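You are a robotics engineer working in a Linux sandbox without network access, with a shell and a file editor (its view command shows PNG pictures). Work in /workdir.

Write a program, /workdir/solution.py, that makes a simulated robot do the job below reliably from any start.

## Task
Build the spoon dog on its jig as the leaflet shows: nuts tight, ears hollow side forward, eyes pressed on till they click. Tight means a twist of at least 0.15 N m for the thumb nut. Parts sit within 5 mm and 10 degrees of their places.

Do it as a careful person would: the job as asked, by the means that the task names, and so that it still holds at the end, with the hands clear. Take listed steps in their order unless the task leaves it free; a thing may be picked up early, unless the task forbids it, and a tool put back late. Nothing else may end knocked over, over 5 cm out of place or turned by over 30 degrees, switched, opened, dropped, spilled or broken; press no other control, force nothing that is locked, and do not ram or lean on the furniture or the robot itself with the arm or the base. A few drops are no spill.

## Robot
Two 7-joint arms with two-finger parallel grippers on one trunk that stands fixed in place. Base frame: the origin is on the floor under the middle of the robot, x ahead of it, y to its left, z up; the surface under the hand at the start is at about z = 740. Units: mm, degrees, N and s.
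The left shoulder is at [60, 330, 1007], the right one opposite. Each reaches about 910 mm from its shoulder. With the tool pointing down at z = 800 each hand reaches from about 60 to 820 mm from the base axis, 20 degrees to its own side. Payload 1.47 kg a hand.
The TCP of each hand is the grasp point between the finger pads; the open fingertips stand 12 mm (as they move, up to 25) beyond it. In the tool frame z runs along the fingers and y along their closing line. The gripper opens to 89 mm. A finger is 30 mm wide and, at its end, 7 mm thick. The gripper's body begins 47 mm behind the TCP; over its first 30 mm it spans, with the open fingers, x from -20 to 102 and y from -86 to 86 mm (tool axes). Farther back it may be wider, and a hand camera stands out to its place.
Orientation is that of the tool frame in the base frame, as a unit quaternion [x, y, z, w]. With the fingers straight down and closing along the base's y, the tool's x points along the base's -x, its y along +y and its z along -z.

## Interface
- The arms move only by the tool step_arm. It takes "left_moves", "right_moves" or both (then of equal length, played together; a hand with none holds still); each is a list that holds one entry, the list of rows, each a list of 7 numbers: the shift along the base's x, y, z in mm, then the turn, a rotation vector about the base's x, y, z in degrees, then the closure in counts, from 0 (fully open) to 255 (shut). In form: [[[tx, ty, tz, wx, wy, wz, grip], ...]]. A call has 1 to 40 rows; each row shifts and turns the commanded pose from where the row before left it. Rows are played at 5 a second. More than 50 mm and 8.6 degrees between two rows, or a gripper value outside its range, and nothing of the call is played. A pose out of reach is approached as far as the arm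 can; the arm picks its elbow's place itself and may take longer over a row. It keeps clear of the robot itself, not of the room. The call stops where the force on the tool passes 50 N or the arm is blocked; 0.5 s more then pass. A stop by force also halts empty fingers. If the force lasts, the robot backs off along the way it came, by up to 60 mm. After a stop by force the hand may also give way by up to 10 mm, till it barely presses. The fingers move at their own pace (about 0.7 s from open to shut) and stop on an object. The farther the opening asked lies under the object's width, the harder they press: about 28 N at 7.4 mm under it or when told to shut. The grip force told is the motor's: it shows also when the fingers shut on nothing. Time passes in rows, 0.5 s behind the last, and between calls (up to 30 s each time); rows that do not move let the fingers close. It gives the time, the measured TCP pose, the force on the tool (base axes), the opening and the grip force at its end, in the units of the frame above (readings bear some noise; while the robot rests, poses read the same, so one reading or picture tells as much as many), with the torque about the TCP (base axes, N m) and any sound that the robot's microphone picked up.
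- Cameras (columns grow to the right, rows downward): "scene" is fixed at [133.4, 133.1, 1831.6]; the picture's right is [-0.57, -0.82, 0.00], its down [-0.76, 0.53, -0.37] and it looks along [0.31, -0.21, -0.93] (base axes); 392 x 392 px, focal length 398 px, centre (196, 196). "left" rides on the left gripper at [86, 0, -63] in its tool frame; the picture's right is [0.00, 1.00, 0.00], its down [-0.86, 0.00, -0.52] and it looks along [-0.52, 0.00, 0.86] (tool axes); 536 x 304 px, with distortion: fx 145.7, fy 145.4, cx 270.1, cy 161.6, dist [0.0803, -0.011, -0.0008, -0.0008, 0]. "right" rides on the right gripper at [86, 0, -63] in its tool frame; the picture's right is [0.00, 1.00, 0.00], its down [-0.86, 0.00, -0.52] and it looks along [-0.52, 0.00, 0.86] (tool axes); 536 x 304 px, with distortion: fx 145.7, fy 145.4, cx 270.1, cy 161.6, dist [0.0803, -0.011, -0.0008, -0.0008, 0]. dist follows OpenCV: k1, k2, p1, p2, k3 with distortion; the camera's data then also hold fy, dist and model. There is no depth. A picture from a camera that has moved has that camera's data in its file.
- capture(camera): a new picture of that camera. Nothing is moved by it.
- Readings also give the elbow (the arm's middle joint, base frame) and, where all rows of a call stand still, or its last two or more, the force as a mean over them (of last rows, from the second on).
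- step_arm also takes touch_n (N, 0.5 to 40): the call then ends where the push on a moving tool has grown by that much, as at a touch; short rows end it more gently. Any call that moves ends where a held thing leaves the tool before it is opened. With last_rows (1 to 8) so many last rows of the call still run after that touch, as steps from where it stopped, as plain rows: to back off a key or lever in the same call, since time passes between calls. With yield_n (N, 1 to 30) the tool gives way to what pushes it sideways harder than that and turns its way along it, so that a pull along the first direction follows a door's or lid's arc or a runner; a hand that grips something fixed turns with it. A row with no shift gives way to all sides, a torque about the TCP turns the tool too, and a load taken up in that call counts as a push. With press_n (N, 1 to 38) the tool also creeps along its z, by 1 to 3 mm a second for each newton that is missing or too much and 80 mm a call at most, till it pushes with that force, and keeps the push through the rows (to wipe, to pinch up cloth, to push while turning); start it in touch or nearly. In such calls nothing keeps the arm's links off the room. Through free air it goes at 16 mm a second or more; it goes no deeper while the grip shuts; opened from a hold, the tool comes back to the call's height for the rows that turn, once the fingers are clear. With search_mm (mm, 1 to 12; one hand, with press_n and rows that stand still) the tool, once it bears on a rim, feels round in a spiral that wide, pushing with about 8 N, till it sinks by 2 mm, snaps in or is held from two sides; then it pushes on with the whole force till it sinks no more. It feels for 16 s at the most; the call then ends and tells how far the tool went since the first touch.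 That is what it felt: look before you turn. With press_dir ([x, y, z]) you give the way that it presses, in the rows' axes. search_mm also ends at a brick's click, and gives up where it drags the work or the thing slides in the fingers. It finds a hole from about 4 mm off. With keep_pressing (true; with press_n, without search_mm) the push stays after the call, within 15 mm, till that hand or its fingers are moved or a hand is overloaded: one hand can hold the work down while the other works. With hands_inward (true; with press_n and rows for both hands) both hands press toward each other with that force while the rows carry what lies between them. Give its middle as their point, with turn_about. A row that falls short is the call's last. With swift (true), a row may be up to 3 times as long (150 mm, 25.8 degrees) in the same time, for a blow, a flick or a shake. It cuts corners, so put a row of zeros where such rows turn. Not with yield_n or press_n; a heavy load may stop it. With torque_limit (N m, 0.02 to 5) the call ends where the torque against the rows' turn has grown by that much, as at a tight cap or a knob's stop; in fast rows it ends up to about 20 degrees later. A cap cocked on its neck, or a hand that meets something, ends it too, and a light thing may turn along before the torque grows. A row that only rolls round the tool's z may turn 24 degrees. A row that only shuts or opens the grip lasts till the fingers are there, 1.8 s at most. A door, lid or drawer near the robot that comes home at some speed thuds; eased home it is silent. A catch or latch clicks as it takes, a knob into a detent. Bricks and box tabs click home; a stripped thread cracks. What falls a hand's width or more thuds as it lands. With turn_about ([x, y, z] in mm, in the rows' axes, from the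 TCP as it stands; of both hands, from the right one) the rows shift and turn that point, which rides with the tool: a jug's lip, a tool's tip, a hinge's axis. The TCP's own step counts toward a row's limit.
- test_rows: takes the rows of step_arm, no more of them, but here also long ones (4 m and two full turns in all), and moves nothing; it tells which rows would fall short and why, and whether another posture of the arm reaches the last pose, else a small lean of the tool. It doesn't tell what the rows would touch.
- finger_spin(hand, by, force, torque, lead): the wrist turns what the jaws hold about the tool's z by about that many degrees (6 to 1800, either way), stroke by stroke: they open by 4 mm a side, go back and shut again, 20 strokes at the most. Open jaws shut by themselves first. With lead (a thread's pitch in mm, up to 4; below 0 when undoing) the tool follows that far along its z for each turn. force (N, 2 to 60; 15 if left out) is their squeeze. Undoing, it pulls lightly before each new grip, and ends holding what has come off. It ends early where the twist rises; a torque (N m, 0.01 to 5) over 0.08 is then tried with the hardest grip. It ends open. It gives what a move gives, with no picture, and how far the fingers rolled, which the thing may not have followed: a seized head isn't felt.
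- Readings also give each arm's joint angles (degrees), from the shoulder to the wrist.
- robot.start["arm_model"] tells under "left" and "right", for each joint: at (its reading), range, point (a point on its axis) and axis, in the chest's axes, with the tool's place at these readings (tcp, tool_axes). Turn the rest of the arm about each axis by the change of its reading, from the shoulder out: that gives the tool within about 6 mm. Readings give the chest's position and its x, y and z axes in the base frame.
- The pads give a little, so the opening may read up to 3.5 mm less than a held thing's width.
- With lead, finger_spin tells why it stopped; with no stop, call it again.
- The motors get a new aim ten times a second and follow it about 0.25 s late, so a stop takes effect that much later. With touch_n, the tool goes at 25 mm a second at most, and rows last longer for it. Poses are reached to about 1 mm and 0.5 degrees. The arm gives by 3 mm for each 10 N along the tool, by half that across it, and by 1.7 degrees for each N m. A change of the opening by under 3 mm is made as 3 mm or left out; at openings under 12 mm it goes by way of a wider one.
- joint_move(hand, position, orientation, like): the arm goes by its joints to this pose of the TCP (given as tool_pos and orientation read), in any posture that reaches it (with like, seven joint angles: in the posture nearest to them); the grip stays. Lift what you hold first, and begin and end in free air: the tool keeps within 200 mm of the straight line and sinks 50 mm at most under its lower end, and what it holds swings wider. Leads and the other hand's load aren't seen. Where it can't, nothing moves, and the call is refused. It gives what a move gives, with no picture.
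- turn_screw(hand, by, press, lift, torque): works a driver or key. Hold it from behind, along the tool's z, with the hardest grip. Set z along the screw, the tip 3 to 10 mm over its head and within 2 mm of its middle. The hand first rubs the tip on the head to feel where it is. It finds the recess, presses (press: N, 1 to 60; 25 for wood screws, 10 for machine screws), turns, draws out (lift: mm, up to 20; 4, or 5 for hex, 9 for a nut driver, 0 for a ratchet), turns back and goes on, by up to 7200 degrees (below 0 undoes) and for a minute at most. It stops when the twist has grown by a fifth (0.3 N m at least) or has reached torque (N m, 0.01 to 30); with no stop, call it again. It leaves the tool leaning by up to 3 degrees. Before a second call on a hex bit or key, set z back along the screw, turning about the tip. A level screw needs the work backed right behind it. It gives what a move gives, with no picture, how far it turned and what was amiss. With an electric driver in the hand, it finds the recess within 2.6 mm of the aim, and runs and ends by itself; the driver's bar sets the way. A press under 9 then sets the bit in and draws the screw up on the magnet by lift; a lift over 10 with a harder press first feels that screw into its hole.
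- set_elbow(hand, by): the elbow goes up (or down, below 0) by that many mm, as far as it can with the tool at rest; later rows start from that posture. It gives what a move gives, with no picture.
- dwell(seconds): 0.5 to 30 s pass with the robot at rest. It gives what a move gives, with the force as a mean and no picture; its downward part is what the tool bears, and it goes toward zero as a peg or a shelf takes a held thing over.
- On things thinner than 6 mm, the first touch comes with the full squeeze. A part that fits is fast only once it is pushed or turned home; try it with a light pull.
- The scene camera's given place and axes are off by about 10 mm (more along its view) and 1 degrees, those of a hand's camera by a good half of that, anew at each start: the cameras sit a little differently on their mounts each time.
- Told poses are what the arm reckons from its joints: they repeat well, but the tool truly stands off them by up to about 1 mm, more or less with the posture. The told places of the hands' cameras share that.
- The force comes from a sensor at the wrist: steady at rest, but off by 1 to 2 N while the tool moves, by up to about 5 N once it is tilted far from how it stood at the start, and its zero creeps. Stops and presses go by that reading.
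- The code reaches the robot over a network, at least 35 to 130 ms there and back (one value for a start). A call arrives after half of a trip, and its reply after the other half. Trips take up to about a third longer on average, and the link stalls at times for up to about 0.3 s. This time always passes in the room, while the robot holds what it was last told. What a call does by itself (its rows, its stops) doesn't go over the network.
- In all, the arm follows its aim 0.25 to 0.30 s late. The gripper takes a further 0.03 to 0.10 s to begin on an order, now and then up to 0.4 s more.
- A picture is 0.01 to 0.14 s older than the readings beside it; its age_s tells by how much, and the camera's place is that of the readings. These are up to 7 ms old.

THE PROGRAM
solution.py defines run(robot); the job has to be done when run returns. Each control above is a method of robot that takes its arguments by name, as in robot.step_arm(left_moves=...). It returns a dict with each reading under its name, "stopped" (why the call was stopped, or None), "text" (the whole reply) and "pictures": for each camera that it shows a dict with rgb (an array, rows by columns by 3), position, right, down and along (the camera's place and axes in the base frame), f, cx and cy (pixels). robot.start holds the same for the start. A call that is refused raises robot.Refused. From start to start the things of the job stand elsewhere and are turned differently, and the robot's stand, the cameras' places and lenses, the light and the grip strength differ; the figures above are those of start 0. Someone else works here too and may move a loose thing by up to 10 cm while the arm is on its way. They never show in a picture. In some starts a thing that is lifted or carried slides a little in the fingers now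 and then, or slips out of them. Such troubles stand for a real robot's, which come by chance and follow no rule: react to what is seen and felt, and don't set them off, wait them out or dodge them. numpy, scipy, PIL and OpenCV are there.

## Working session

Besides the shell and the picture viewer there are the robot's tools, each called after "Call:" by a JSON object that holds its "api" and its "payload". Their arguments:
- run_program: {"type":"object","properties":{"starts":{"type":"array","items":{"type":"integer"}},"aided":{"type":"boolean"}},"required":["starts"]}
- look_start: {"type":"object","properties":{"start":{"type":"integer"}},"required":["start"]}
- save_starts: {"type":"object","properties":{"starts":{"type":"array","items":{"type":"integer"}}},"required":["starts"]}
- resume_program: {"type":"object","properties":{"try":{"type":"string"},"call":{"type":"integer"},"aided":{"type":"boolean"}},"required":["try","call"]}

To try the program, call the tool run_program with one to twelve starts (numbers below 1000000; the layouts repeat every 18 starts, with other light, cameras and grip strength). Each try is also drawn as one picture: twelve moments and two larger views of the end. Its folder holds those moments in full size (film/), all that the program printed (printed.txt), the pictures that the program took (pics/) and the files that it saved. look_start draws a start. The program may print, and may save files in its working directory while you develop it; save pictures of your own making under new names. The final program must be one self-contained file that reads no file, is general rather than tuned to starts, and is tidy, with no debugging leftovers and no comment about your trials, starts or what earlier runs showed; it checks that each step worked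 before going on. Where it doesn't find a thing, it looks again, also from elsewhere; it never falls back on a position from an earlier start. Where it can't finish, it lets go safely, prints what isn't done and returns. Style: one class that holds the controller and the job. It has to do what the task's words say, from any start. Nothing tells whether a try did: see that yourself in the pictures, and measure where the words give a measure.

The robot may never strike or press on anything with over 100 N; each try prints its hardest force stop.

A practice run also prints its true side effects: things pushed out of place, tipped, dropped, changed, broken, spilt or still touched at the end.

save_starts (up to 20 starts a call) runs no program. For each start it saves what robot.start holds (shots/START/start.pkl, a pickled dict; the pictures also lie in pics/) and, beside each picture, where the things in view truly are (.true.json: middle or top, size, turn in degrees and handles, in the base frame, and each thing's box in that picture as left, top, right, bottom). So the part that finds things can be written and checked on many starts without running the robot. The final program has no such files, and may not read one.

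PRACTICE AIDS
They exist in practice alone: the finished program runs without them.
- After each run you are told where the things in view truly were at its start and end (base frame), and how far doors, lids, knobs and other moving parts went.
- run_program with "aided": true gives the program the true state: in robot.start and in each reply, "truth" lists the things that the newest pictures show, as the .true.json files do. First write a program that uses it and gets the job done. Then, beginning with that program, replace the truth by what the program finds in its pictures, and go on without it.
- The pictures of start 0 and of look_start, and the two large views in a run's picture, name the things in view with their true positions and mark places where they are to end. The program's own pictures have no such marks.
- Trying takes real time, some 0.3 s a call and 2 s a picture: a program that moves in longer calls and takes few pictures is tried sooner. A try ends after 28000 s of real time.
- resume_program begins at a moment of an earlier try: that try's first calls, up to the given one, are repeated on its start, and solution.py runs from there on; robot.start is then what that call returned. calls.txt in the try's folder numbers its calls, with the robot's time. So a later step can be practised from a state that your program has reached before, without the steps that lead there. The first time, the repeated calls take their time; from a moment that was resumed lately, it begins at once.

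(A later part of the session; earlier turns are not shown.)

```bash
cd /workdir && cat src/g_grasp.py src/i_plan.py
```

```text
# ---------------------------------------------------------------- grasps and the leaflet's steps

NUT_TORQUE, PITCH = 0.25, 1.0


def opening(width):
    """The gap with which the fingers come to a thing and leave it."""
    return round(max(width + 8, 14))


def thinned(points, spacing):
    cells = np.int64(np.floor(points / spacing)) @ [1 << 40, 1 << 20, 1]
    return points[np.unique(cells, return_index=True)[1]]


def around(points, place):
    """The points near a place, the sparser the farther off they are."""
    far = norm(points - place)
    return np.concatenate([points[far < 45], thinned(points[(far >= 45) & (far < 90)], 5.0),
                           thinned(points[(far >= 90) & (far < 420)], 11.0)])


def grasps_at(site, flips):
    """Tool poses that put the pads on a grip site, and how poor a hold each gives."""
    centre, tools, costs = site.line.mean(0), [], []
    level = X if abs(site.closing[2]) > 0.99 else unit(np.cross(site.closing, Z))
    for closing, degrees in itertools.product((site.closing, -site.closing)[:flips], range(0, 360, 15)):
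        way = turn(closing, degrees)[:3, :3] @ level
        axes = np.column_stack([np.cross(closing, way), closing, way])
        x, _, z = ((site.line - centre) @ axes).T
        tips = np.unique(np.round(z.max() * np.array([0.3, 0.7, 1, 1, 1, 1]) + [0, 0, 0.5, 3, 6, 12]))
        for tip, side in itertools.product(tips, (0, -7, 7, -11.5, 11.5, -17, 17)):
            inset = np.minimum(15 - np.abs(x - side), tip - z)
            if (inset > 0.3).mean() > 0.45:
                tools.append(pose(axes, centre) @ shift(side, 0, tip - finger_tip(site.width)))
                costs.append(site.cost + 3 * (inset <= 0.3).mean() + (side / 16) ** 2 + tip / 30
                             + (max(0, 5 - inset[inset > 0.3].mean()) / 2.5) ** 2)
    return np.array(tools), np.array(costs)


@functools.lru_cache(maxsize=None)
def grasps_of(kind):
    """All grasps of a kind, in its own axes, in which nothing but the pads touches it."""
    parts = []
    for site in kind.grips:
        tools, cost = grasps_at(site, 1 if len(kind.likes) > 1 else 2)
        points = around(kind.points, site.line.mean(0))
        clear = hand_clearance(tools, site.width + 4, points, 2.0)
        tools, cost = tools[clear > 0.9], (cost + 1.5 * (2 - clear))[clear > 0.9]
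        free = np.min([hand_clearance(tools @ shift(0, 0, -back), opening(site.width), points, 2.0)
                       for back in (0, 12, 26)], 0) > 1.5
        parts.append((tools[free], cost[free], np.full(free.sum(), site.width),
                      np.tile(site.line.mean(0), (free.sum(), 1))))
    return Record(**dict(zip(("tool", "cost", "width", "centre"), map(np.concatenate, zip(*parts)))))


def along_axis(grasps):
    """Which grasps hold a nut by its knurl so that the wrist's roll turns it."""
    return (grasps.tool[:, 2, 2] < -0.997) & (norm(grasps.centre[:, :2] - apply(grasps.tool, 22 * Z[None])[:, 0, :2]) < 3) \
        & (grasps.width > 20)


def make_step(name, kind, support, seat, entry, finish="rest"):
    """A part's seat on its support, and how far it goes from where the two first overlap."""
    return Record(name=name, kind=kind, support=support, seat=shift(seat), entry=entry, finish=finish, thing=None,
                  stops={"rest": 0.0, "screw": 6.0, "click": 2.0}[finish])


def leaflet_steps():
    studs = (("shoulder", SHOULDER), ("hip", HIP))
    steps = [make_step("spine", SPINE, JIG, (0, 0, POST_TOP), 10.0)]
    steps += [make_step(kind.name, kind, SPINE, (HIP if hind else SHOULDER, 0, -POST_TOP), 22.5 if left else 30.5)
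              for (hind, left), kind in LEGS.items()]
    steps += [make_step(f"{name} spacer", SPACER, SPINE, (x, 0, 22.4), 14.6) for name, x in studs]
    steps += [make_step(f"{name} nut", NUT, SPINE, (x, 0, 28.4), 8.6, "screw") for name, x in studs]
    steps += [make_step("tail", TAIL, SPINE, (122, 0, 5.7), 12.0),
              make_step("tongue", TONGUE, SPINE, (NECK, 0, 42), 25.2),
              make_step("skull", SKULL, SPINE, (NECK, 0, 48.8), 18.4),
              make_step("neck nut", NUT, SPINE, (NECK, 0, 56.9), 10.3, "screw")]
    steps += [make_step(f"{side} eye", EYE, SKULL, pin, 4.5, "click") for side, pin in zip(HANDS, EYE_PINS)]
    steps += [make_step(f"{side} ear", EAR, SKULL, (x, y, z - 12), 12.0) for side, (x, y, z) in zip(HANDS, EAR_SOCKETS)]
    return steps

    # ------------------------------------------------------------ choosing grasps

    def holder(self, thing):
        return next((hand for hand in HANDS if self.held[hand] is thing), None)

    def strain(self, hand, tools):
        """A quick guess at how ill each tool pose suits a hand."""
        way, place = tools[..., :3, 2], tools[..., :3, 3]
        stretch, lean = norm(place - 270 * way - self.arms[hand].point[1]), angle(way, -Z)
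        tips = place[..., 2] + 23 * way[..., 2] - 15 * np.abs(tools[..., 2, 0])
        body = place[..., 2] - 70 * way[..., 2] - 45 * np.sqrt(1.001 - way[..., 2] ** 2)
        fine = (stretch < 745) & (lean < 125) & (np.minimum(tips, body) > TABLE)
        return np.where(fine, (lean / 40) ** 2 + (np.maximum(0, stretch - 660) / 50) ** 2, np.inf)

    def grasp_cost(self, hand, tools, grasps, points, margin, arrives, spins):
        """How tight and awkward it is to come and go with the tool at each pose; infinite if it can't be done."""
        clear = np.zeros(len(tools))
        sites = np.unique(np.column_stack([grasps.width, grasps.centre]), axis=0, return_inverse=True)[1].ravel()
        for site in range(sites.max() + 1):
            free = np.flatnonzero(sites == site)
            width, centre = grasps.width[free[0]], apply(tools[free], 20 * Z[None]).mean((0, 1))
            near = around(points, centre)
            free = free[hand_clearance(tools[free], opening(width), near[norm(near - centre) < 24], margin) >= margin]
            clear[free] = np.inf
            moves = [(opening(width), 0, shift(0, 0, -back)) for back in (0, 25, 50, 75)]
            moves += [(width, rise, np.eye(4)) for rise in (0, 15, 35)[:3 if arrives else 1]]
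            moves += [(width + 13, -2, turn(Z, degrees)) for degrees in range(0, 180, 30) if spins and arrives]
            for gap, rise, move in moves:
                clear[free] = np.minimum(clear[free], self.room(shift(rise * Z) @ tools[free] @ move, gap, near))
                free = free[clear[free] >= margin]
        cost = np.where(clear >= margin, (np.maximum(0, 5 - clear) / 2.5) ** 2, np.inf)
        for back in (0, 75):
            free = np.isfinite(cost)
            cost[free] += self.posture_cost(hand, tools[free] @ shift(0, 0, -back), thinned(points, 12.0))[0] / 2
        return cost

    def cheapest(self, hand, thing, start=True, goals=None, screwed=False, count=1, limit=30.0):
        """The cheapest grasps with which a hand can take a thing where it is, let go of it at one of the goals,
        or both."""
        held = self.held[hand] is thing
        grasps = Record(**vars(grasps_of(thing.kind)))
        grasps.cost = grasps.cost + self.shunned[hand, thing.kind]
        if held:
            grasps = Record(tool=inv(thing.in_hand)[None], cost=np.zeros(1), width=np.array([thing.width]),
                            centre=thing.centre[None])
        if screwed:
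            grasps = some(grasps, along_axis(grasps))
        stations = [thing.pose @ thing.likes] * (start and not held) + [goals] * (goals is not None)
        points = self.obstacles(hand, thing, with_other=False)
        tools = [poses @ grasps.tool[:, None] for poses in stations]
        costs = [self.strain(hand, each) for each in tools]
        sure = [np.full(each.shape, np.inf) for each in costs]
        for side in list(range(len(stations)))[::-1] * (40 if len(grasps.cost) else 0):
            total = np.sort(grasps.cost + sum(each.min(1) for each in sure))
            bound = min(limit, total[min(count, len(total)) - 1] - 0.7)
            hope = costs[side] + (grasps.cost + sum(each.min(1) for each in costs if each is not costs[side]))[:, None]
            open_ = np.flatnonzero((hope < bound) & np.isinf(sure[side]) & (costs[side] < sure[side].min(1)[:, None]))
            if len(open_):
                at = np.unravel_index(open_[np.argsort(hope.ravel()[open_])[:300]], hope.shape)
                costs[side][at] += self.grasp_cost(hand, tools[side][at], some(grasps, at[0]), points,
                                                   0.3 if held else 1.3, stations[side] is goals, screwed)
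                sure[side][at] = costs[side][at]
        total = grasps.cost + sum(each.min(1) for each in sure)
        return [Record(hand=hand, cost=total[at], **{key: getattr(grasps, key)[at] for key in ("tool", "width", "centre")},
                       poses=[poses[each[at].argmin()] for poses, each in zip(stations, sure)], then="mount")
                for at in np.argsort(total)[:count] if total[at] < limit]

    def shun(self, way):
        """Makes a grasp that led to a mishap, and those like it, dearer."""
        grasps = grasps_of(way.thing.kind)
        alike = (np.abs(grasps.width - way.width) < 0.1) & (norm(grasps.centre - way.centre) < 1)
        self.shunned[way.hand, way.thing.kind] += 1.5 * (alike & (angle(grasps.tool[:, :3, 2], way.tool[:3, 2]) < 20))

    def free_spots(self, thing):
        """Places on the bare table with room for a thing and in reach of both hands, the best first."""
        spots = ground_at(TABLE)[::6, ::6].reshape(-1, 3)
        size = norm(thing.points[:, :2] - thing.middle[:2]).max()
        points = [apply(each.pose, each.kind.mesh.faces.reshape(-1, 3) if each.kind is LEAFLET else each.points)
                  for each in self.things if each is not thing]
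        free = cKDTree(np.concatenate(points + [self.obstacles(HANDS[0], thing, False)])[:, :2]).query(spots[:, :2])[0] - size
        fine = on_table(spots, self.jig, size + 35) & ~on_slab(spots, self.jig, -size - 50) & (free > 18)
        fine &= np.all([~on_slab(spots, each, -size - 15) for each in self.things if each.slab], 0)
        fine &= spots[:, 0] < self.jig.pose[0, 3] + 60
        stretch = np.max([norm((spots - arm.point[0])[:, :2]) for arm in self.arms.values()], 0)
        worth = free.clip(0, 65) - 0.3 * np.maximum(stretch - 580, 0) - 0.3 * np.maximum(330 - spots[:, 0], 0)
        chosen = []
        for spot in spots[fine][np.argsort(-worth[fine])]:
            if len(chosen) < 3 and all(norm(spot - earlier) > 60 for earlier in chosen):
                chosen.append(spot)
        return chosen

    def ways_aside(self, thing, hands):
        """Ways to set a thing down on the table."""
        rests = thing.rests[:1] if thing.kind in STEADY else thing.rests[1:3]
        for spot in self.free_spots(thing):
            goals = np.array([shift(spot + Z) @ spin @ shift(-apply(rest, thing.middle) * [1, 1, 0]) @ rest
                              for rest in rests for spin in SPINS[::2]])
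            for hand in hands:
                for way in self.cheapest(hand, thing, goals=goals):
                    way.then = "set down"
                    yield way

    def ways_by_table(self, thing, hands, goals, screwed):
        """Ways to a goal that set the thing down and take it anew."""
        for way in self.ways_aside(thing, hands):
            lying = make_thing(thing.kind, way.poses[-1])
            self.things[self.things.index(thing)] = lying
            onward = [each.cost for hand in HANDS for each in self.cheapest(hand, lying, True, goals, screwed)]
            self.things[self.things.index(lying)] = thing
            way.cost += min(onward, default=np.inf) + 3
            yield way

    def meeting(self, giver, gives, takes, middle):
        """The cost and pose of the best place in the air for a thing on which both hands have these grasps."""
        grasps = {giver: gives, other(giver): takes}
        base = pose(Rotation.align_vectors(-Y, grasps["left"][:3, 2] - grasps["right"][:3, 2])[0].as_matrix())
        x, y = self.jig.pose[:2, 3]
        poses = np.array([shift(x - 110, y / 3, z) @ turn(Z, yaw) @ turn(X, roll) @ turn(Y, pitch) @ base @ shift(-middle)
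                          for z in (900, 970) for yaw in (-25, 0, 25) for roll in (-25, 0, 25) for pitch in range(0, 360, 30)])
        cost = sum(0.2 * self.strain(hand, poses @ grasp) for hand, grasp in grasps.items()) + (poses[:, 2, 3] - 900) / 150
        poses, cost, joints = poses[np.argsort(cost)[:70]], np.sort(cost)[:70], {}
        points = thinned(np.concatenate([apply(each.pose, each.points) for each in self.things
                                         if each not in self.held.values()] + [TRUNK]), 10.0)
        for hand, grasp in grasps.items():
            awkward, joints[hand] = self.posture_cost(hand, poses @ grasp, points)
            cost += awkward + self.posture_cost(hand, poses @ grasp @ shift(0, 0, -70), points)[0] / 2
            cost[self.room(poses @ grasp, 30, points) < 24] = np.inf
        cost[self.between_arms(giver, joints[giver], joints[other(giver)]) < 10] = np.inf
        return cost.min(), poses[cost.argmin()]

    def ways_by_air(self, thing, giver, goals, screwed):
        """Ways to a goal that pass the thing from one hand to the other."""
        taking = self.cheapest(other(giver), thing, False, goals, screwed, 150, 9.0)
        giving = self.cheapest(giver, thing, count=300, limit=9.0) if taking else []
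        if not giving:
            return
        likes = thing.likes[::3]
        gives, takes = np.array([way.tool for way in giving]), np.array([like @ way.tool for way in taking for like in likes])
        cost = np.add.outer([way.cost for way in giving], np.repeat([way.cost for way in taking], len(likes)))
        cost += (np.maximum(0, 95 - angle(gives[:, None, :3, 2], takes[:, :3, 2])) / 18) ** 2
        order, count = np.argsort(cost, axis=None)[:16000], 0
        for first, second in (np.unravel_index(order[at:at + 800], cost.shape) for at in range(0, len(order), 800)):
            widths = np.array([(giving[a].width, taking[b // len(likes)].width) for a, b in zip(first, second)])
            between, clear = inv(gives[first]) @ takes[second], np.zeros(len(first))
            for mine, theirs in np.unique(widths, axis=0):
                free = np.flatnonzero((widths == (mine, theirs)).all(1))
                clear[free] = 6.0
                for poses, gap, their_gap in ((between, opening(theirs), mine), (inv(between), opening(mine), theirs),
                                              (between, theirs, mine), (between @ shift(0, 0, -20), opening(theirs), mine)):
                    clear[free] = np.minimum(clear[free], hand_clearance(poses[free], gap, hand_points(round(their_gap)), 6.0))
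                    free = free[clear[free] > 1.8]
            total = np.where(clear > 1.8, cost[first, second] + (6 - clear) ** 2 / 6, np.inf)
            for at in np.argsort(total)[:min(3, np.isfinite(total).sum())]:
                way, onward = Record(**vars(giving[first[at]])), taking[second[at] // len(likes)]
                awkward, way.meeting = self.meeting(giver, way.tool, takes[second[at]], thing.middle)
                way.taker = Record(hand=other(giver), tool=takes[second[at]], width=onward.width,
                                   centre=apply(likes[second[at] % len(likes)], onward.centre))
                way.cost, way.then = total[at] + awkward + 3, "pass"
                count += np.isfinite(awkward)
                yield way
            if count >= 4:
                return

    def plan(self, things, step):
        """The cheapest way to bring one of the things to a step's seat."""
        goals = self.find(step.support).pose @ step.seat @ step.kind.likes
        screwed, ways = step.finish == "screw", []
        for detour in (False, True):
            for thing in things:
                hands = [self.holder(thing)] if self.holder(thing) else HANDS
                if detour:
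                    new = [way for hand in hands for way in self.ways_by_air(thing, hand, goals, screwed)]
                    new += itertools.islice(self.ways_by_table(thing, hands, goals, screwed), 4 * (thing.kind in STEADY or not new))
                else:
                    new = [way for hand in hands for way in self.cheapest(hand, thing, True, goals, screwed)]
                for way in new:
                    way.thing = thing
                ways += new
                if min((way.cost for way in ways), default=np.inf) < (14 if detour else 3):
                    break
            best = min(ways, key=lambda way: way.cost, default=None)
            if best and best.cost < (np.inf if detour else 16 if self.holder(things[0]) else 9):
                return best
        raise Trouble(f"no way to bring the {step.name} to its place")
```

```bash
cd /workdir && cat src/d_models.py src/a_head.py
```

```text
# ---------------------------------------------------------------- the things

TABLE = 740.0
TABLE_TOP = ((-258.0, 335.0), (-488.0, 462.0))  # from the jig, in the base's axes
TALLEST_PART = 112.0
PLATE = ((-121.1, 147.2), (-64.5, 64.5))
FOOT_MARKS = [(x, y) for x in (-35.1, 75.0) for y in (-31.0, 31.0)]
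SHOULDER, HIP, NECK = 0.0, 100.0, -54.0
POST_TOP = 87.4
STEEL, BRASS, BLACK = range(3)
SPINS = [turn(Z, degrees) for degrees in range(0, 360, 15)]


def resting_poses(points, likes, leaning):
    """The poses in which a shape may lie on the plane z = 0, upright first."""
    hull, weight = ConvexHull(points), points.mean(0)
    ups, heights = -hull.equations[:, :3], -(hull.equations[:, :3] @ weight + hull.equations[:, 3])
    chosen = [Z]
    for facet in np.argsort(heights):
        lowest = heights[facet] <= heights[angle(ups, ups[facet]) < 14].min()
        if lowest and angle(likes[:, :3, :3] @ ups[facet], np.array(chosen)[:, None]).min() > 14:
            chosen.append(ups[facet])
    turns = [pose(Rotation.align_vectors(Z, up)[0].as_matrix()) for up in chosen[:5]] + list(leaning)
    return [shift(0, 0, -apply(T, points)[:, 2].min()) @ T for T in turns]


def make_kind(name, mesh, spacing=2.5, slab=None, grips=(), likes=(np.eye(4),), colour=STEEL, leaning=()):
    """What all things of one shape share. A slab is the extent of a level top that things may stand on;
    `likes` are the poses in which the shape looks the same."""
    points, likes = scatter(mesh, spacing), np.array(likes)
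    middle = (points.min(0) + points.max(0)) / 2
    radius = np.sqrt(((points - middle) ** 2).sum(1).mean())
    return Record(name=name, mesh=mesh, points=points[points[:, 2] > 1] if slab else points, middle=middle,
                  radius=radius, slab=slab, grips=grips, likes=likes, colour=colour,
                  rests=resting_poses(points, likes, leaning) if grips else [])


def make_thing(kind, T):
    return Record(**vars(kind), kind=kind, pose=T.copy(), placed=False, score=0.5)


def middle_of(thing):
    return apply(thing.pose, thing.middle)


def grip(start, end, closing, width, cost=0.0):
    """A line midway between two faces that the pads can close on."""
    return Record(line=np.linspace(start, end, 9), closing=unit(closing), width=width, cost=cost)


def chamfered_ring(outer, inner, z, chamfer=0.7):
    return lathe([(inner, z[0]), (outer, z[0]), (outer, z[1]), (inner + 2 * chamfer, z[1]), (inner, z[1] - chamfer)],
                 closed=True)


def chamfered_socket(outer, inner, z, x=0.0, y=0.0, chamfer=0.8):
    mouth = np.add(inner, 2 * chamfer)
    return block([(*inner, z[0]), (*outer, z[0]), (*outer, z[1]), (*mouth, z[1]), (*inner, z[1] - chamfer)], x, y, True)


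def jig_kind():
    marks = [paint(circle(48) * [35.1, 19.6, 0] + [x, y, 0]) for x, y in FOOT_MARKS]
    posts = [tube(14.9, 9.0, (0, POST_TOP), x) for x in (SHOULDER, HIP)] + [lathe([(11.8, 0), (11.8, 118.0)], -97.0)]
    guides = [lathe([(9, 0), (9, 3), (3, 7)], x, y) for x in (-31, 79) for y in (-58, 58)]
    guides += [block([(12, 18, 0), (12, 18, 3), (8, 13, 7)], x) for x in (-31, 79)]
    tabs = [box(ends, (-11, 11), (-12, -8)) for ends in ((-139, -121.3), (147.4, 165))]
    return make_kind("jig", join(box(*PLATE, (-12, 0)), *marks, *posts, *guides, *tabs), 3.0, PLATE)


def leaflet_kind():
    side = np.array([[-2, 0, 0], [158, 0, 256], [200, 0, 0]])
    return make_kind("leaflet", loft([side - 211 * Y, side + 211 * Y]), 9.0)


def spoon_board_kind():
    top = ((-137.0, 137.0), (-140.0, 140.0))
    rests = [box((63, 75), (-6, 6), (0, 16)), box((1.5, 10.5), (-12, 12), (0, 16)), box((0, 44), (-101, -89), (0, 20)),
             tube(15, 8, (0, 12), -1, 95), tube(15, 8, (0, 12), 99, 95), lathe([(10, 0), (10, 45)], -96, 95)]
    return make_kind("spoon board", join(box(*top, (-10, 0)), *rests), 3.0, top)


def fittings_board_kind():
    top = ((-130.0, 130.0), (-60.0, 60.0))
    rests = [socket((6, 9.5), (4, 7.5), (0, 11), x, 30) for x in (-100, -50, 0)]
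    rests += [box((x - 2.5, x + 2.5), (19, 41), (0, 6)) for x in (60, 105)]
    return make_kind("fittings board", join(box(*top, (-10, 0)), *rests), 2.5, top)


def spine_kind():
    neck = [(-47.6, 0, 36.6, 6.5), (-40.8, 0, 31.1, 4.3), (-35.5, 0, 17.3, 4.1), (-32.1, 0, 12.3, 4.0),
            (-24.2, 0, 5.7, 3.9), (-17.3, 0, 3.1, 4.4), (-5.9, 0, 3.0, 5.6)]
    back = [(6, 0, 2.7, 6.5), (28, 0, 1.4, 7.6), (50, 0, 0.9, 8.8), (73, 0, 1.5, 10.8), (95, 0, 2.9, 12.7),
            (128.2, 0, 3.2, 10.1)]
    stud = [(6.4, -9.9), (7.9, -9.1), (7.9, 0), (18, 0), (18, 6), (5.8, 6), (5.8, 25.3), (5.6, 36), (3.6, 37)]
    mesh = join(moved(shift(-95.3, 0, 42) @ turn(X, 180), bowl(70.8, 41.0, 11.4)), strip(neck, 2.6), strip(back, 2.4),
                lathe(stud, SHOULDER), lathe(stud, HIP), lathe([(17, 36), (17, 42)], NECK),
                block([(6.1, 6.1, 42), (6.1, 6.1, 56.7)], NECK), lathe([(5.6, 56.7), (5.6, 66.2), (3.6, 67.2)], NECK),
                chamfered_socket((6.5, 10.1), (3.7, 8.2), (5, 17.7), 122.0))
    grips = [grip((x - 12, 0, 1.2), (x + 12, 0, 1.2), way, width, abs(x - 50) / 40)
             for x, across in ((28, 7.6), (50, 8.8), (72, 10.8)) for way, width in ((Y, across), (Z, 2.8))]
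    grips += [grip((x, 0, 8), (x, 0, 24), way, 5.8, cost) for x, cost in ((SHOULDER, 2.0), (HIP, 4.0)) for way in (X, Y)]
    grips += [grip((NECK, 0, 44), (NECK, 0, 56), way, 6.1, 2.5) for way in (X, Y)]
    grips += [grip((-96, 0, 41.5), (-82, 0, 41.5), Y, 41.0, 4.0)]
    return make_kind("spine", mesh, grips=grips, leaning=[turn(X, roll) for roll in (-95, -55, -30, 30, 55, 95)])


def leg_kind(hind, left):
    top = 110.0 if left else 102.0
    if hind:
        stem = [(10, 30.8, 1.8, 5.3), (23.3, 28.3, 22.8, 4.4), (7.6, 25.2, 50.5, 6.8), (-9.9, 22.5, 73.9, 11.4),
                (-0.9, 20.5, 93.3, 13.5), (0.1, 19.6, top - 0.4, 11.3)]
    else:
        stem = [(-1.9, 30.6, 2.4, 6.0), (5.7, 29.6, 11.2, 3.7), (2.7, 25.4, 48.5, 6.3), (0, 20.7, 90.5, 13.4),
                (0.1, 19.7, top - 0.4, 10.9)]
    foot = -24.6 if hind else -35.0
    mesh = join(moved(shift(foot, 31, 0), bowl(69.6, 40.0, 10.0)), strip(stem, 2.0),
                chamfered_ring(15.7, 6.9, (top - 8, top)), box((-2, 2), (7.5, 14.8), (top - 6.7, top - 1.1)))
    side = np.array([1, -1 if left else 1, 1])
    grips = [grip((0, 0, top - 7.5), (0, 0, top - 0.5), turn(Z, degrees)[:3, 0], 15.7, abs(degrees) / 40)
             for degrees in range(-45, 46, 15)]
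    lower, upper = (np.array(stem[at][:3]) * side for at in ((1, 3) if hind else (2, 3)))
    for share in (0.35, 0.7):
        ends = [lower + (upper - lower) * (share + off) for off in (-0.15, 0.15)]
        grips.append(grip(*ends, np.cross(upper - lower, Y), 2.4, 2.5))
    grips.append(grip(side * (foot, 31, 1), side * (foot + 12, 31, 1), Y, 40.0, 4.0))
    name = f"{'left' if left else 'right'} {'hind' if hind else 'front'} leg"
    return make_kind(name, moved(np.diag([*side, 1.0]), mesh), grips=grips)


def spacer_kind():
    mesh = lathe([(7.8, 0), (18.2, 0), (18.2, 6), (7.8, 6), (7, 5.5), (7, 0.5)], closed=True)
    likes = SPINS + [spin @ shift(0, 0, 6) @ turn(X, 180) for spin in SPINS]
    return make_kind("spacer", mesh, 1.5, grips=[grip((0, 0, 0.5), (0, 0, 5.5), X, 18.0)], likes=likes)


def nut_kind():
    mesh = lathe([(7, 0), (13.9, 0), (13.9, 9), (23.2, 9), (23.2, 17), (21.1, 18), (7, 18)], closed=True)
    grips = [grip((0, 0, 9.5), (0, 0, 17), X, 23.0), grip((0, 0, 0.5), (0, 0, 8.5), X, 14.0, 0.5)]
    return make_kind("nut", mesh, 1.8, grips=grips, likes=SPINS, colour=BRASS)


def tail_kind():
    stations = [(0, 0, 0, 6.0), (0.2, 0, 16, 6.0), (1.7, 0, 25.3, 4.2), (9.3, 0, 36.1, 5.3), (14.9, 0, 44.2, 7.1),
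                (20.6, 0, 54.5, 11.4), (23.7, 0, 63.2, 13.6), (24.7, 0, 73.5, 13.7), (23.7, 0, 83.6, 6.1)]
    grips = [grip((24.2, 0, 65), (24.2, 0, 81), X, 2.6), grip((23.7, 0, 63), (24.7, 0, 74), Y, 13.7, 1.0),
             grip((0, 0, 4), (0, 0, 18), X, 2.2, 2.0), grip((7, 0, 33), (17, 0, 48), (0.82, 0, -0.57), 2.4, 2.0)]
    return make_kind("tail", strip(stations, 2.0), 1.8, grips=grips)


def tongue_kind():
    mesh = join(moved(shift(-96.7, 0, 3.7) @ turn(X, 180), bowl(35.6, 21.9, 5.0)),
                chamfered_socket((12.7, 12.7), (6.8, 6.8), (0, 6.8)),
                strip([(-81, 0, 2.5, 4.8), (-45, 0, 1.9, 4.8), (-6, 0, 1.2, 5.4)], 1.8))
    grips = [grip((-5.5, 0, 2), (5.5, 0, 5), Y, 12.7)]
    grips += [grip((x - 10, 0, 1.8), (x + 10, 0, 1.8), way, width, cost)
              for x, cost in ((-25, 1.5), (-60, 3.0)) for way, width in ((Y, 5.0), (Z, 2.0))]
    return make_kind("tongue", mesh, 1.8, grips=grips)


EYE_PINS = [(-47.5, side * 8.4, 7.7) for side in (-1, 1)]
EAR_SOCKETS = [(-25.8, side * 15.3, 16.2) for side in (-1, 1)]


def skull_kind():
    pins = [lathe([(7.9, 2), (7.9, z), (3.9, z), (3.9, 11.5), (2.5, 12.2)], x, y) for x, y, z in EYE_PINS]
    sockets = [chamfered_socket((6.2, 10.1), (3.8, 8.0), (-3.4, z), x, y, 0.9) for x, y, z in EAR_SOCKETS]
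    mesh = join(moved(shift(-43.5, 0, -4.7), bowl(71.3, 42.6, 11.8)), *pins, *sockets,
                chamfered_socket((12.7, 12.7), (6.9, 6.9), (0, 8.1)), box((-17.5, -6.3), (-3.2, 3.2), (2.0, 4.4)),
                lathe([(5, -3), (9.6, -0.7), (9.6, 2.9), (3.9, 5.5)], -76.2))
    grips = [grip((-4, 0, 1.5), (5.5, 0, 6.5), Y, 12.7), grip((-52, 0, -4), (-36, 0, -4), Y, 42.6, 2.5)]
    return make_kind("skull", mesh, 2.0, grips=grips)


def eye_kind():
    dome = [(11.6 * np.cos(rise), 7.2 + 5.9 * np.sin(rise)) for rise in np.radians([0, 20, 40, 60, 80])]
    return make_kind("eye", lathe([(11.5, 0), *dome]), 1.3, grips=[grip((0, 0, 1), (0, 0, 7.5), X, 11.6)], likes=SPINS,
                     colour=BLACK)


def ear_kind():
    mesh = join(moved(shift(-1.6, 0, 36.1) @ turn(Y, 90), bowl(41.8, 25.8, 7.2, wall=0.8)),
                box((-1.1, 1.1), (-3.1, 3.1), (0, 17.1)))
    grips = [grip((1.9, 0, 33), (1.9, 0, 43), X, 7.0), grip((-1.2, 0, 29), (-1.2, 0, 37), Y, 26.0, 2.0),
             grip((0, 0, 2), (0, 0, 13), X, 2.2, 3.0)]
    return make_kind("ear", mesh, 1.6, grips=grips)


JIG, LEAFLET, SPOON_BOARD, FITTINGS_BOARD = jig_kind(), leaflet_kind(), spoon_board_kind(), fittings_board_kind()
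SPINE, SPACER, NUT, TAIL, TONGUE = spine_kind(), spacer_kind(), nut_kind(), tail_kind(), tongue_kind()
SKULL, EYE, EAR = skull_kind(), eye_kind(), ear_kind()
LEGS = {(hind, left): leg_kind(hind, left) for left in (False, True) for hind in (False, True)}
STEADY = (NUT, EYE, SPACER, *LEGS.values())  # the parts that stand upright on a broad base

# Where the boards' rests hold their parts.
RESTS = [(SPOON_BOARD, TONGUE, shift(70, 0, 16) @ turn(Y, -0.5)), (SPOON_BOARD, SKULL, shift(65.5, -95, 23)),
         (FITTINGS_BOARD, TAIL, shift(-0.7, 30, 2.5) @ turn(Y, 6))]
RESTS += [(FITTINGS_BOARD, EAR, shift(x - 0.4, 30, 2.3) @ turn(Y, 5.7)) for x in (-100, -50)]
RESTS += [(FITTINGS_BOARD, SPACER, shift(x, 30, 6.3)) for x in (60, 105)]
"""Builds the spoon dog on its jig with both arms.

Parts are found and measured by fitting the edges of their models to the hand cameras' pictures.
Lengths are in mm and poses are 4 x 4 matrices. The dog's axes, which all part models share, have
x toward the tail, y to the dog's right and z up.
"""
import collections
import functools
import itertools
from types import SimpleNamespace

import cv2
import numpy as np
from scipy.ndimage import gaussian_filter, map_coordinates, maximum_filter
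from scipy.spatial import ConvexHull, cKDTree
from scipy.spatial.transform import Rotation, Slerp

HANDS = ("left", "right")
X, Y, Z = np.eye(3)
Record = type("Record", (SimpleNamespace,), {"__eq__": object.__eq__, "__ne__": object.__ne__, "__hash__": object.__hash__})


# ---------------------------------------------------------------- poses

def pose(rotation=np.eye(3), place=(0, 0, 0)):
    result = np.eye(4)
    result[:3, :3], result[:3, 3] = rotation, place
    return result


def shift(*place):
    return pose(place=np.ravel(place))


def turn(axis, degrees):
    return pose(Rotation.from_rotvec(np.radians(degrees) * unit(axis)).as_matrix())


def twist(step):
    """The pose of a shift and a rotation vector (radians)."""
    return pose(Rotation.from_rotvec(step[3:]).as_matrix(), step[:3])


def untwist(T):
    return np.concatenate([T[:3, 3], Rotation.from_matrix(T[:3, :3]).as_rotvec()])


def inv(T):
    return np.linalg.inv(T)


def apply(T, points):
    """Points under one pose, or under each of a stack of poses."""
    if T.ndim == 2:
        return points @ T[:3, :3].T + T[:3, 3]
    return points @ T[:, :3, :3].transpose(0, 2, 1) + T[:, None, :3, 3]


def norm(vectors):
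    return np.linalg.norm(vectors, axis=-1)


def unit(vectors):
    vectors = np.asarray(vectors, float)
    return vectors / (norm(vectors)[..., None] + 1e-12)


def angle(a, b):
    return np.degrees(np.arccos(np.clip((unit(a) * unit(b)).sum(-1), -1, 1)))


def turned(T):
    """How far a pose turns, in degrees."""
    return np.degrees(norm(untwist(T)[3:]))


def heading(T):
    return np.degrees(np.arctan2(T[1, 0], T[0, 0]))
```

```bash
cd /workdir && cat harness.py solution.py ck.py build.py lg cl; sed -n 1,200p dev.py
```

```text
import sys,pickle,time,traceback,os
sys.path.insert(0,'/workdir')
from dog import *
np.set_printoptions(precision=1,suppress=True,linewidth=200)
KINDS={k.name:k for k in (JIG,LEAFLET,SPOON_BOARD,FITTINGS_BOARD,SPINE,*LEGS.values(),NUT,EYE,SPACER,TAIL,TONGUE,SKULL,EAR)}
def fmt(x):
    if isinstance(x,(float,np.floating)): return '%.2f'%x
    if isinstance(x,np.ndarray): return '['+' '.join('%.1f'%v if abs(v)<100 else '%.0f'%v for v in x.ravel())+']'
    if isinstance(x,(list,tuple)): return '('+' '.join(fmt(v) for v in x)+')'
    return str(x)
class Dev(SpoonDog):
    def __init__(s,robot,resume=None):
        s.log=open('log.txt','w',buffering=1); s.pics=[]; s.tag=''; s.n=0; s.np=0; s.start=robot.start
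        if resume:
            c=pickle.load(open(resume,'rb')); now=dict(robot.start); robot.start={**c['start'],**now}; s.start=robot.start
        super().__init__(robot)
        if resume:
            s.n=c['n']; s.mounts.update(c['mounts']); s.grip=c['grip']; s.unexplored=0.0; s.readings={**c['readings'],**now}
            for name,extra in c['things']:
                t=make_thing(KINDS[name],np.eye(4)); vars(t).update(extra); s.things.append(t)
            s.jig=s.things[0]
            for h,i in c['held'].items(): s.held[h]=None if i is None else s.things[i]
            for st,i in zip(s.steps,c['done']): st.thing=None if i is None else s.things[i]
    def checkpoint(s):
        ix=lambda t:s.things.index(t) if t in s.things else None
        pickle.dump(dict(n=s.n,start={k:v for k,v in s.start.items() if k in('arm_model','chest position')},mounts=s.mounts,grip=s.grip,
          readings={k:v for k,v in s.readings.items() if k not in('pictures',)},
          things=[(t.name,{k:v for k,v in vars(t).items() if k not in vars(t.kind) and k!='kind'}) for t in s.things],
          held={h:ix(t) for h,t in s.held.items()},done=[ix(st.thing) for st in s.steps]),open(f'c{s.n}.pkl','wb'))
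    def note(s,*w):
        print('[%d t%.0f c%.0f p%d]'%(s.n,s.readings['clock'],time.process_time(),s.np),*[fmt(x) for x in w],file=s.log)
    def call(s,control,**a):
        s.n+=1
        r=super().call(control,**a)
        s.truth=r.get('truth')
        if r.get('stopped') and 'touch_n' not in a: s.note('stopped',control,r['stopped'])
        if 'left_tool_pos' in r or 'right_tool_pos' in r:
            with open('calls.log','a') as f: print(s.n,control,{k:v for k,v in a.items() if not k.endswith('_moves')},repr(r.get('text'))[:1500],file=f)
        return r
    def picture(s,hand):
        p=super().picture(hand); q=Record(**vars(p)); q.n=s.n; q.truth=s.truth; q.tag=s.tag; q.world=[(t.name,t.pose.copy()) for t in s.things]; q.load=q.load.astype(np.float16)
        q.held={h:(t.name,t.in_hand.copy()) for h,t in s.held.items() if t}
        os.makedirs('p',exist_ok=True); pickle.dump(q,open(f'p/{s.np}.pkl','wb')); s.np+=1; return p
    def do(s,step):
        s.checkpoint(); s.note('=====',step.name); s.tag=step.name
        return super().do(step)
    def plan(s,things,step):
        s.checkpoint()
        return super().plan(things,step)
    def mount(s,step,way):
        s.checkpoint(); s.note('--- mount')
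        return super().mount(step,way)
def guarded(d,f):
    try: f(d)
    except Exception: print(traceback.format_exc()[-160:]); d.note(traceback.format_exc())
    d.note('END')
import sys
sys.path.insert(0,'/workdir')
RESUME=None
def run(robot):
    from harness import Dev,guarded
    guarded(Dev(robot,RESUME),job)
def job(d):
    if not RESUME: d.prepare()
    for step in d.steps:
        if not step.thing: d.do(step)
from harness import *
import os
def load(path):
    path=os.path.abspath(path); os.chdir('/workdir/tmp')
    d=Dev(Record(start={}),path); os.chdir('/workdir'); d.checkpoint=lambda:None
    d.step=next((s for s in d.steps if not s.thing),None)
    return d
def wstr(w): return '%s %s c%.1f w%.1f tip%s z%s y%s'%(w.hand[0],w.then,w.cost,w.width,fmt(apply(w.tool,finger_tip(w.width)*Z)),fmt(w.tool[:3,2]),fmt(w.tool[:3,1]))
import glob
open('/workdir/dog.py','w').write(''.join(open(f).read() for f in sorted(glob.glob('/workdir/src/*.py'))))
#!/bin/bash
# lg run from_call [n]
grep "^\[" runs/$1/log.txt | awk -v a=${2:-0} '{n=substr($1,2)+0; if(n>=a)print}' | sed 's/ t[0-9]* c[0-9]*//' | cut -c1-${W:-170} | grep -v "${X:-over \|--- mount\|====}" | head -${3:-60}
#!/usr/bin/env python3
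import sys,re
run,a,b,h=sys.argv[1],int(sys.argv[2]),int(sys.argv[3]),sys.argv[4]
for l in open(f'/workdir/runs/{run}/calls.log'):
    n=int(l.split()[0])
    if a<=n<=b:
        P=l.split('\\n'); print(P[0].split('clock')[0][:75],*[x.replace(h+'_','') for x in P[1:] if re.match(h+'_(tool_pos|ft_force|finger_gap)',x) or not re.match('left|right|chest',x)])
import sys,pickle,json,time
sys.path.insert(0,'/workdir')
from dog import *
np.set_printoptions(precision=2,suppress=True,linewidth=170)
def B(mesh,T=np.eye(4),name=''):
    v=mesh.faces.reshape(-1,3) if len(mesh.faces) else mesh.edges[:,0]; mid=(v.min(0)+v.max(0))/2
    return Record(mesh=mesh,pose=T.copy(),middle=mid,radius=norm(v-mid).max()*.6,name=name)
def load(run,hand=None,mounts=None):
    mounts=mounts or {h:MOUNT.copy() for h in HANDS}
    out=[]
    for p in pickle.load(open(f'/workdir/runs/{run}/pics.pkl','rb')):
        if p['cam']=='scene' or hand and p['cam']!=hand: continue
        q=make_picture(p,p['cam'],p[p['cam']+'_gap'],mounts); q.tag=p['tag']; q.raw=p; out.append(q)
    return out
def gam(im,g=.65): return np.clip(255*(im/255.)**g,0,255).astype(np.uint8)
def save(name,im): cv2.imwrite(name,np.ascontiguousarray(im[:,:,::-1]))
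def grid(ims,n):
    ims=list(ims)
    while len(ims)%n: ims.append(ims[0]*0)
    return np.vstack([np.hstack(ims[i:i+n]) for i in range(0,len(ims),n)])
def show(pic,bodies,at=None,half=None,px=340,label='',others=(),dots=True,spacing=None):
    "overlay; if at/half given: an undistorted, upright crop round that point"
    C=camera(pic)
    if at is None:
        s=px/536; im=cv2.resize(gam(pic.rgb),None,fx=s,fy=s,interpolation=cv2.INTER_CUBIC); f=lambda P:(pixels(pic,P)+.5)*s-.5
    else:
        c=apply(inv(C),np.asarray(at,float)); d=unit(c); r=-unit(X-d*d[0]); dn=np.cross(d,r); k=norm(c)
        g=(np.mgrid[0:px,0:px]-(px-1)/2)*2*half/px
        uv=pixels(pic,c+g[1][...,None]*r+g[0][...,None]*dn); im=gam(sample(pic.rgb,uv,cv2.INTER_CUBIC)); im[~in_frame(pic,uv)]=0
        f=lambda P:np.stack([P@r,P@dn],1)*k/(P@d)[:,None]*px/2/half+(px-1)/2
    if dots:
      F=screens(pic,[*bodies,*others])
      for b in bodies:
        m=outline(pic,b.mesh,b.pose,spacing or 2.0); m=some(m,~hidden(m.points+.2*m.outward,F))
        for (u,v),rim in zip(f(m.points),m.rim):
            if 0<=u<im.shape[1]-1 and 0<=v<im.shape[0]-1: im[int(round(v)),int(round(u))]=(255,0,0) if rim else (0,255,0)
    im=np.ascontiguousarray(im); cv2.putText(im,str(label),(3,14),0,.45,(255,255,0)); return im
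def pfit(pics,make,x,sig,rounds=4,widths=(1.5,1,.8,.6,.6),reach=4,others=lambda p:(),use=None,x0=None,slack=0):
    """generic: make(x)-> list of bodies (also may set picture fields). x,sig: dicts"""
    keys=[k for k in x if sig.get(k,0)>0]; x=dict(x); x0=dict(x0 or x); doubt=np.array([sig[k] for k in keys])
    for r in range(rounds):
        bodies=make(x); G=[]
        for i,p in enumerate(pics):
            bs=[(j,b) for j,b in enumerate(bodies) if use is None or use(i,j)]
            F=screens(p,[b for _,b in bs]+list(others(p)))
            for j,b in bs:
                m=observe(p,b,F,reach,1.5)
                if m is not None: G.append((p,j,m))
        def spots(bodies):
            out=[]
            for p,j,m in G:
                e=bodies[j].mesh.edges[m.edge]; P=e[:,0]*m.share+e[:,1]*(1-m.share)
                out.append(project(p,apply(bodies[j].pose,P)))
            return np.vstack(out)
        s0=spots(bodies)
        al=unit(np.vstack([pixels(p,m.points+.01*m.along)-pixels(p,m.points) for p,j,m in G])); ac=al[:,::-1]*[1,-1]
        J=[]
        for k in keys:
            h=sig[k]*1e-3; J.append((((spots(make({**x,k:x[k]+h}))-s0)*ac).sum(1)/h))
        J=np.array(J).T; J[np.abs(J*doubt).max(1)>1e3]=0; found=pooled([m for _,_,m in G])
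        D=doubt; dr=np.array([x[k]-x0[k] for k in keys])
        if slack:
            S=np.zeros((len(J),len(pics),6)); at=0; ix={id(p):i for i,p in enumerate(pics)}
            for p,j,m in G: S[at:at+len(m.points),ix[id(p)]]=-leverage(m,inv(p.mounts[p.hand])); at+=len(m.points)
            J=np.hstack([J,S.reshape(len(J),-1)]); D=np.concatenate([D,np.tile(TOOL_DOUBT*slack,len(pics))]); dr=np.concatenate([dr]+[untwist(p.slack) for p in pics])
        step=settle(found,J,D,dr,np.zeros(len(D)),widths)
        if slack:
            for p,c in zip(pics,step[len(keys):].reshape(-1,6)): p.slack=p.slack@twist(c)
        for k,d in zip(keys,step): x[k]+=d
        a=agreement(found,J@step); best=a.argmax(1); res=found.offset[np.arange(len(a)),best]-J@step; ok=a.max(1)>.4
    make(x); print('score %.3f rms %.3f n %d'%(a.max(1).mean(),res[ok].std(),len(a)))
    return x
def T6(x,k): return twist(np.array([x[k+str(i)] for i in range(6)])*[1,1,1,np.pi/180,np.pi/180,np.pi/180])
def add6(x,sig,k,s,v=[0]*6):
    for i in range(6): x[k+str(i)]=float(v[i]); sig[k+str(i)]=s[i]
def get6(x,k): return np.array([x[k+str(i)] for i in range(6)])
def deg6(T): return untwist(T)*[1,1,1,57.3,57.3,57.3]
def pr(x,skip=()): print({k:round(float(v),2) for k,v in x.items() if not any(k.startswith(s) for s in skip)})
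def pics(run,tag=None):
    P=pickle.load(open(f'/workdir/runs/{run}/pics.pkl','rb'))
    return [p for p in P if tag is None or p.tag.startswith(tag)]
def TR(s,name,k=0):
    from mock import truth
    return [t for t in truth(s) if t['name']==name][k]
def ortho(pic,T,half,px=340,label=''):
    "picture laid on the x-y plane of pose T, with 10 mm ticks"
    g=(np.mgrid[0:px,0:px]-(px-1)/2)*2*half/px
    uv=project(pic,apply(T,np.stack([g[1],-g[0],0*g[0]],-1))); im=gam(sample(pic.rgb,uv,cv2.INTER_CUBIC)); im[~in_frame(pic,uv)]=0
    for a in range(-int(half//10)*10,int(half)+1,10):
        for b in range(-int(half//10)*10,int(half)+1,10):
            cv2.circle(im,(int(round(a*px/2/half+(px-1)/2)),int(round(b*px/2/half+(px-1)/2))),2 if a==b==0 else 1 if a==0 or b==0 else 0,(255,255,0),-1)
    cv2.putText(im,str(label),(3,14),0,.45,(255,255,0)); return im
def tri(P,at,half,px,clicks,frame=np.eye(4)):
    A=np.zeros((3,3)); b=np.zeros(3); L=[]
    for i,u,v in clicks:
        C=camera(P[i]); c=apply(inv(C),np.asarray(at,float)); d=unit(c); r=-unit(X-d*d[0]); dn=np.cross(d,r)
        w=C[:3,:3]@unit(c+((u%px-(px-1)/2)*r+(v%px-(px-1)/2)*dn)*2*half/px); M=np.eye(3)-np.outer(w,w); A+=M; b+=M@C[:3,3]; L.append((M,C[:3,3]))
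    p=np.linalg.solve(A,b); return apply(inv(frame),p).round(1),round(max(norm(M@(p-o)) for M,o in L),1)
```

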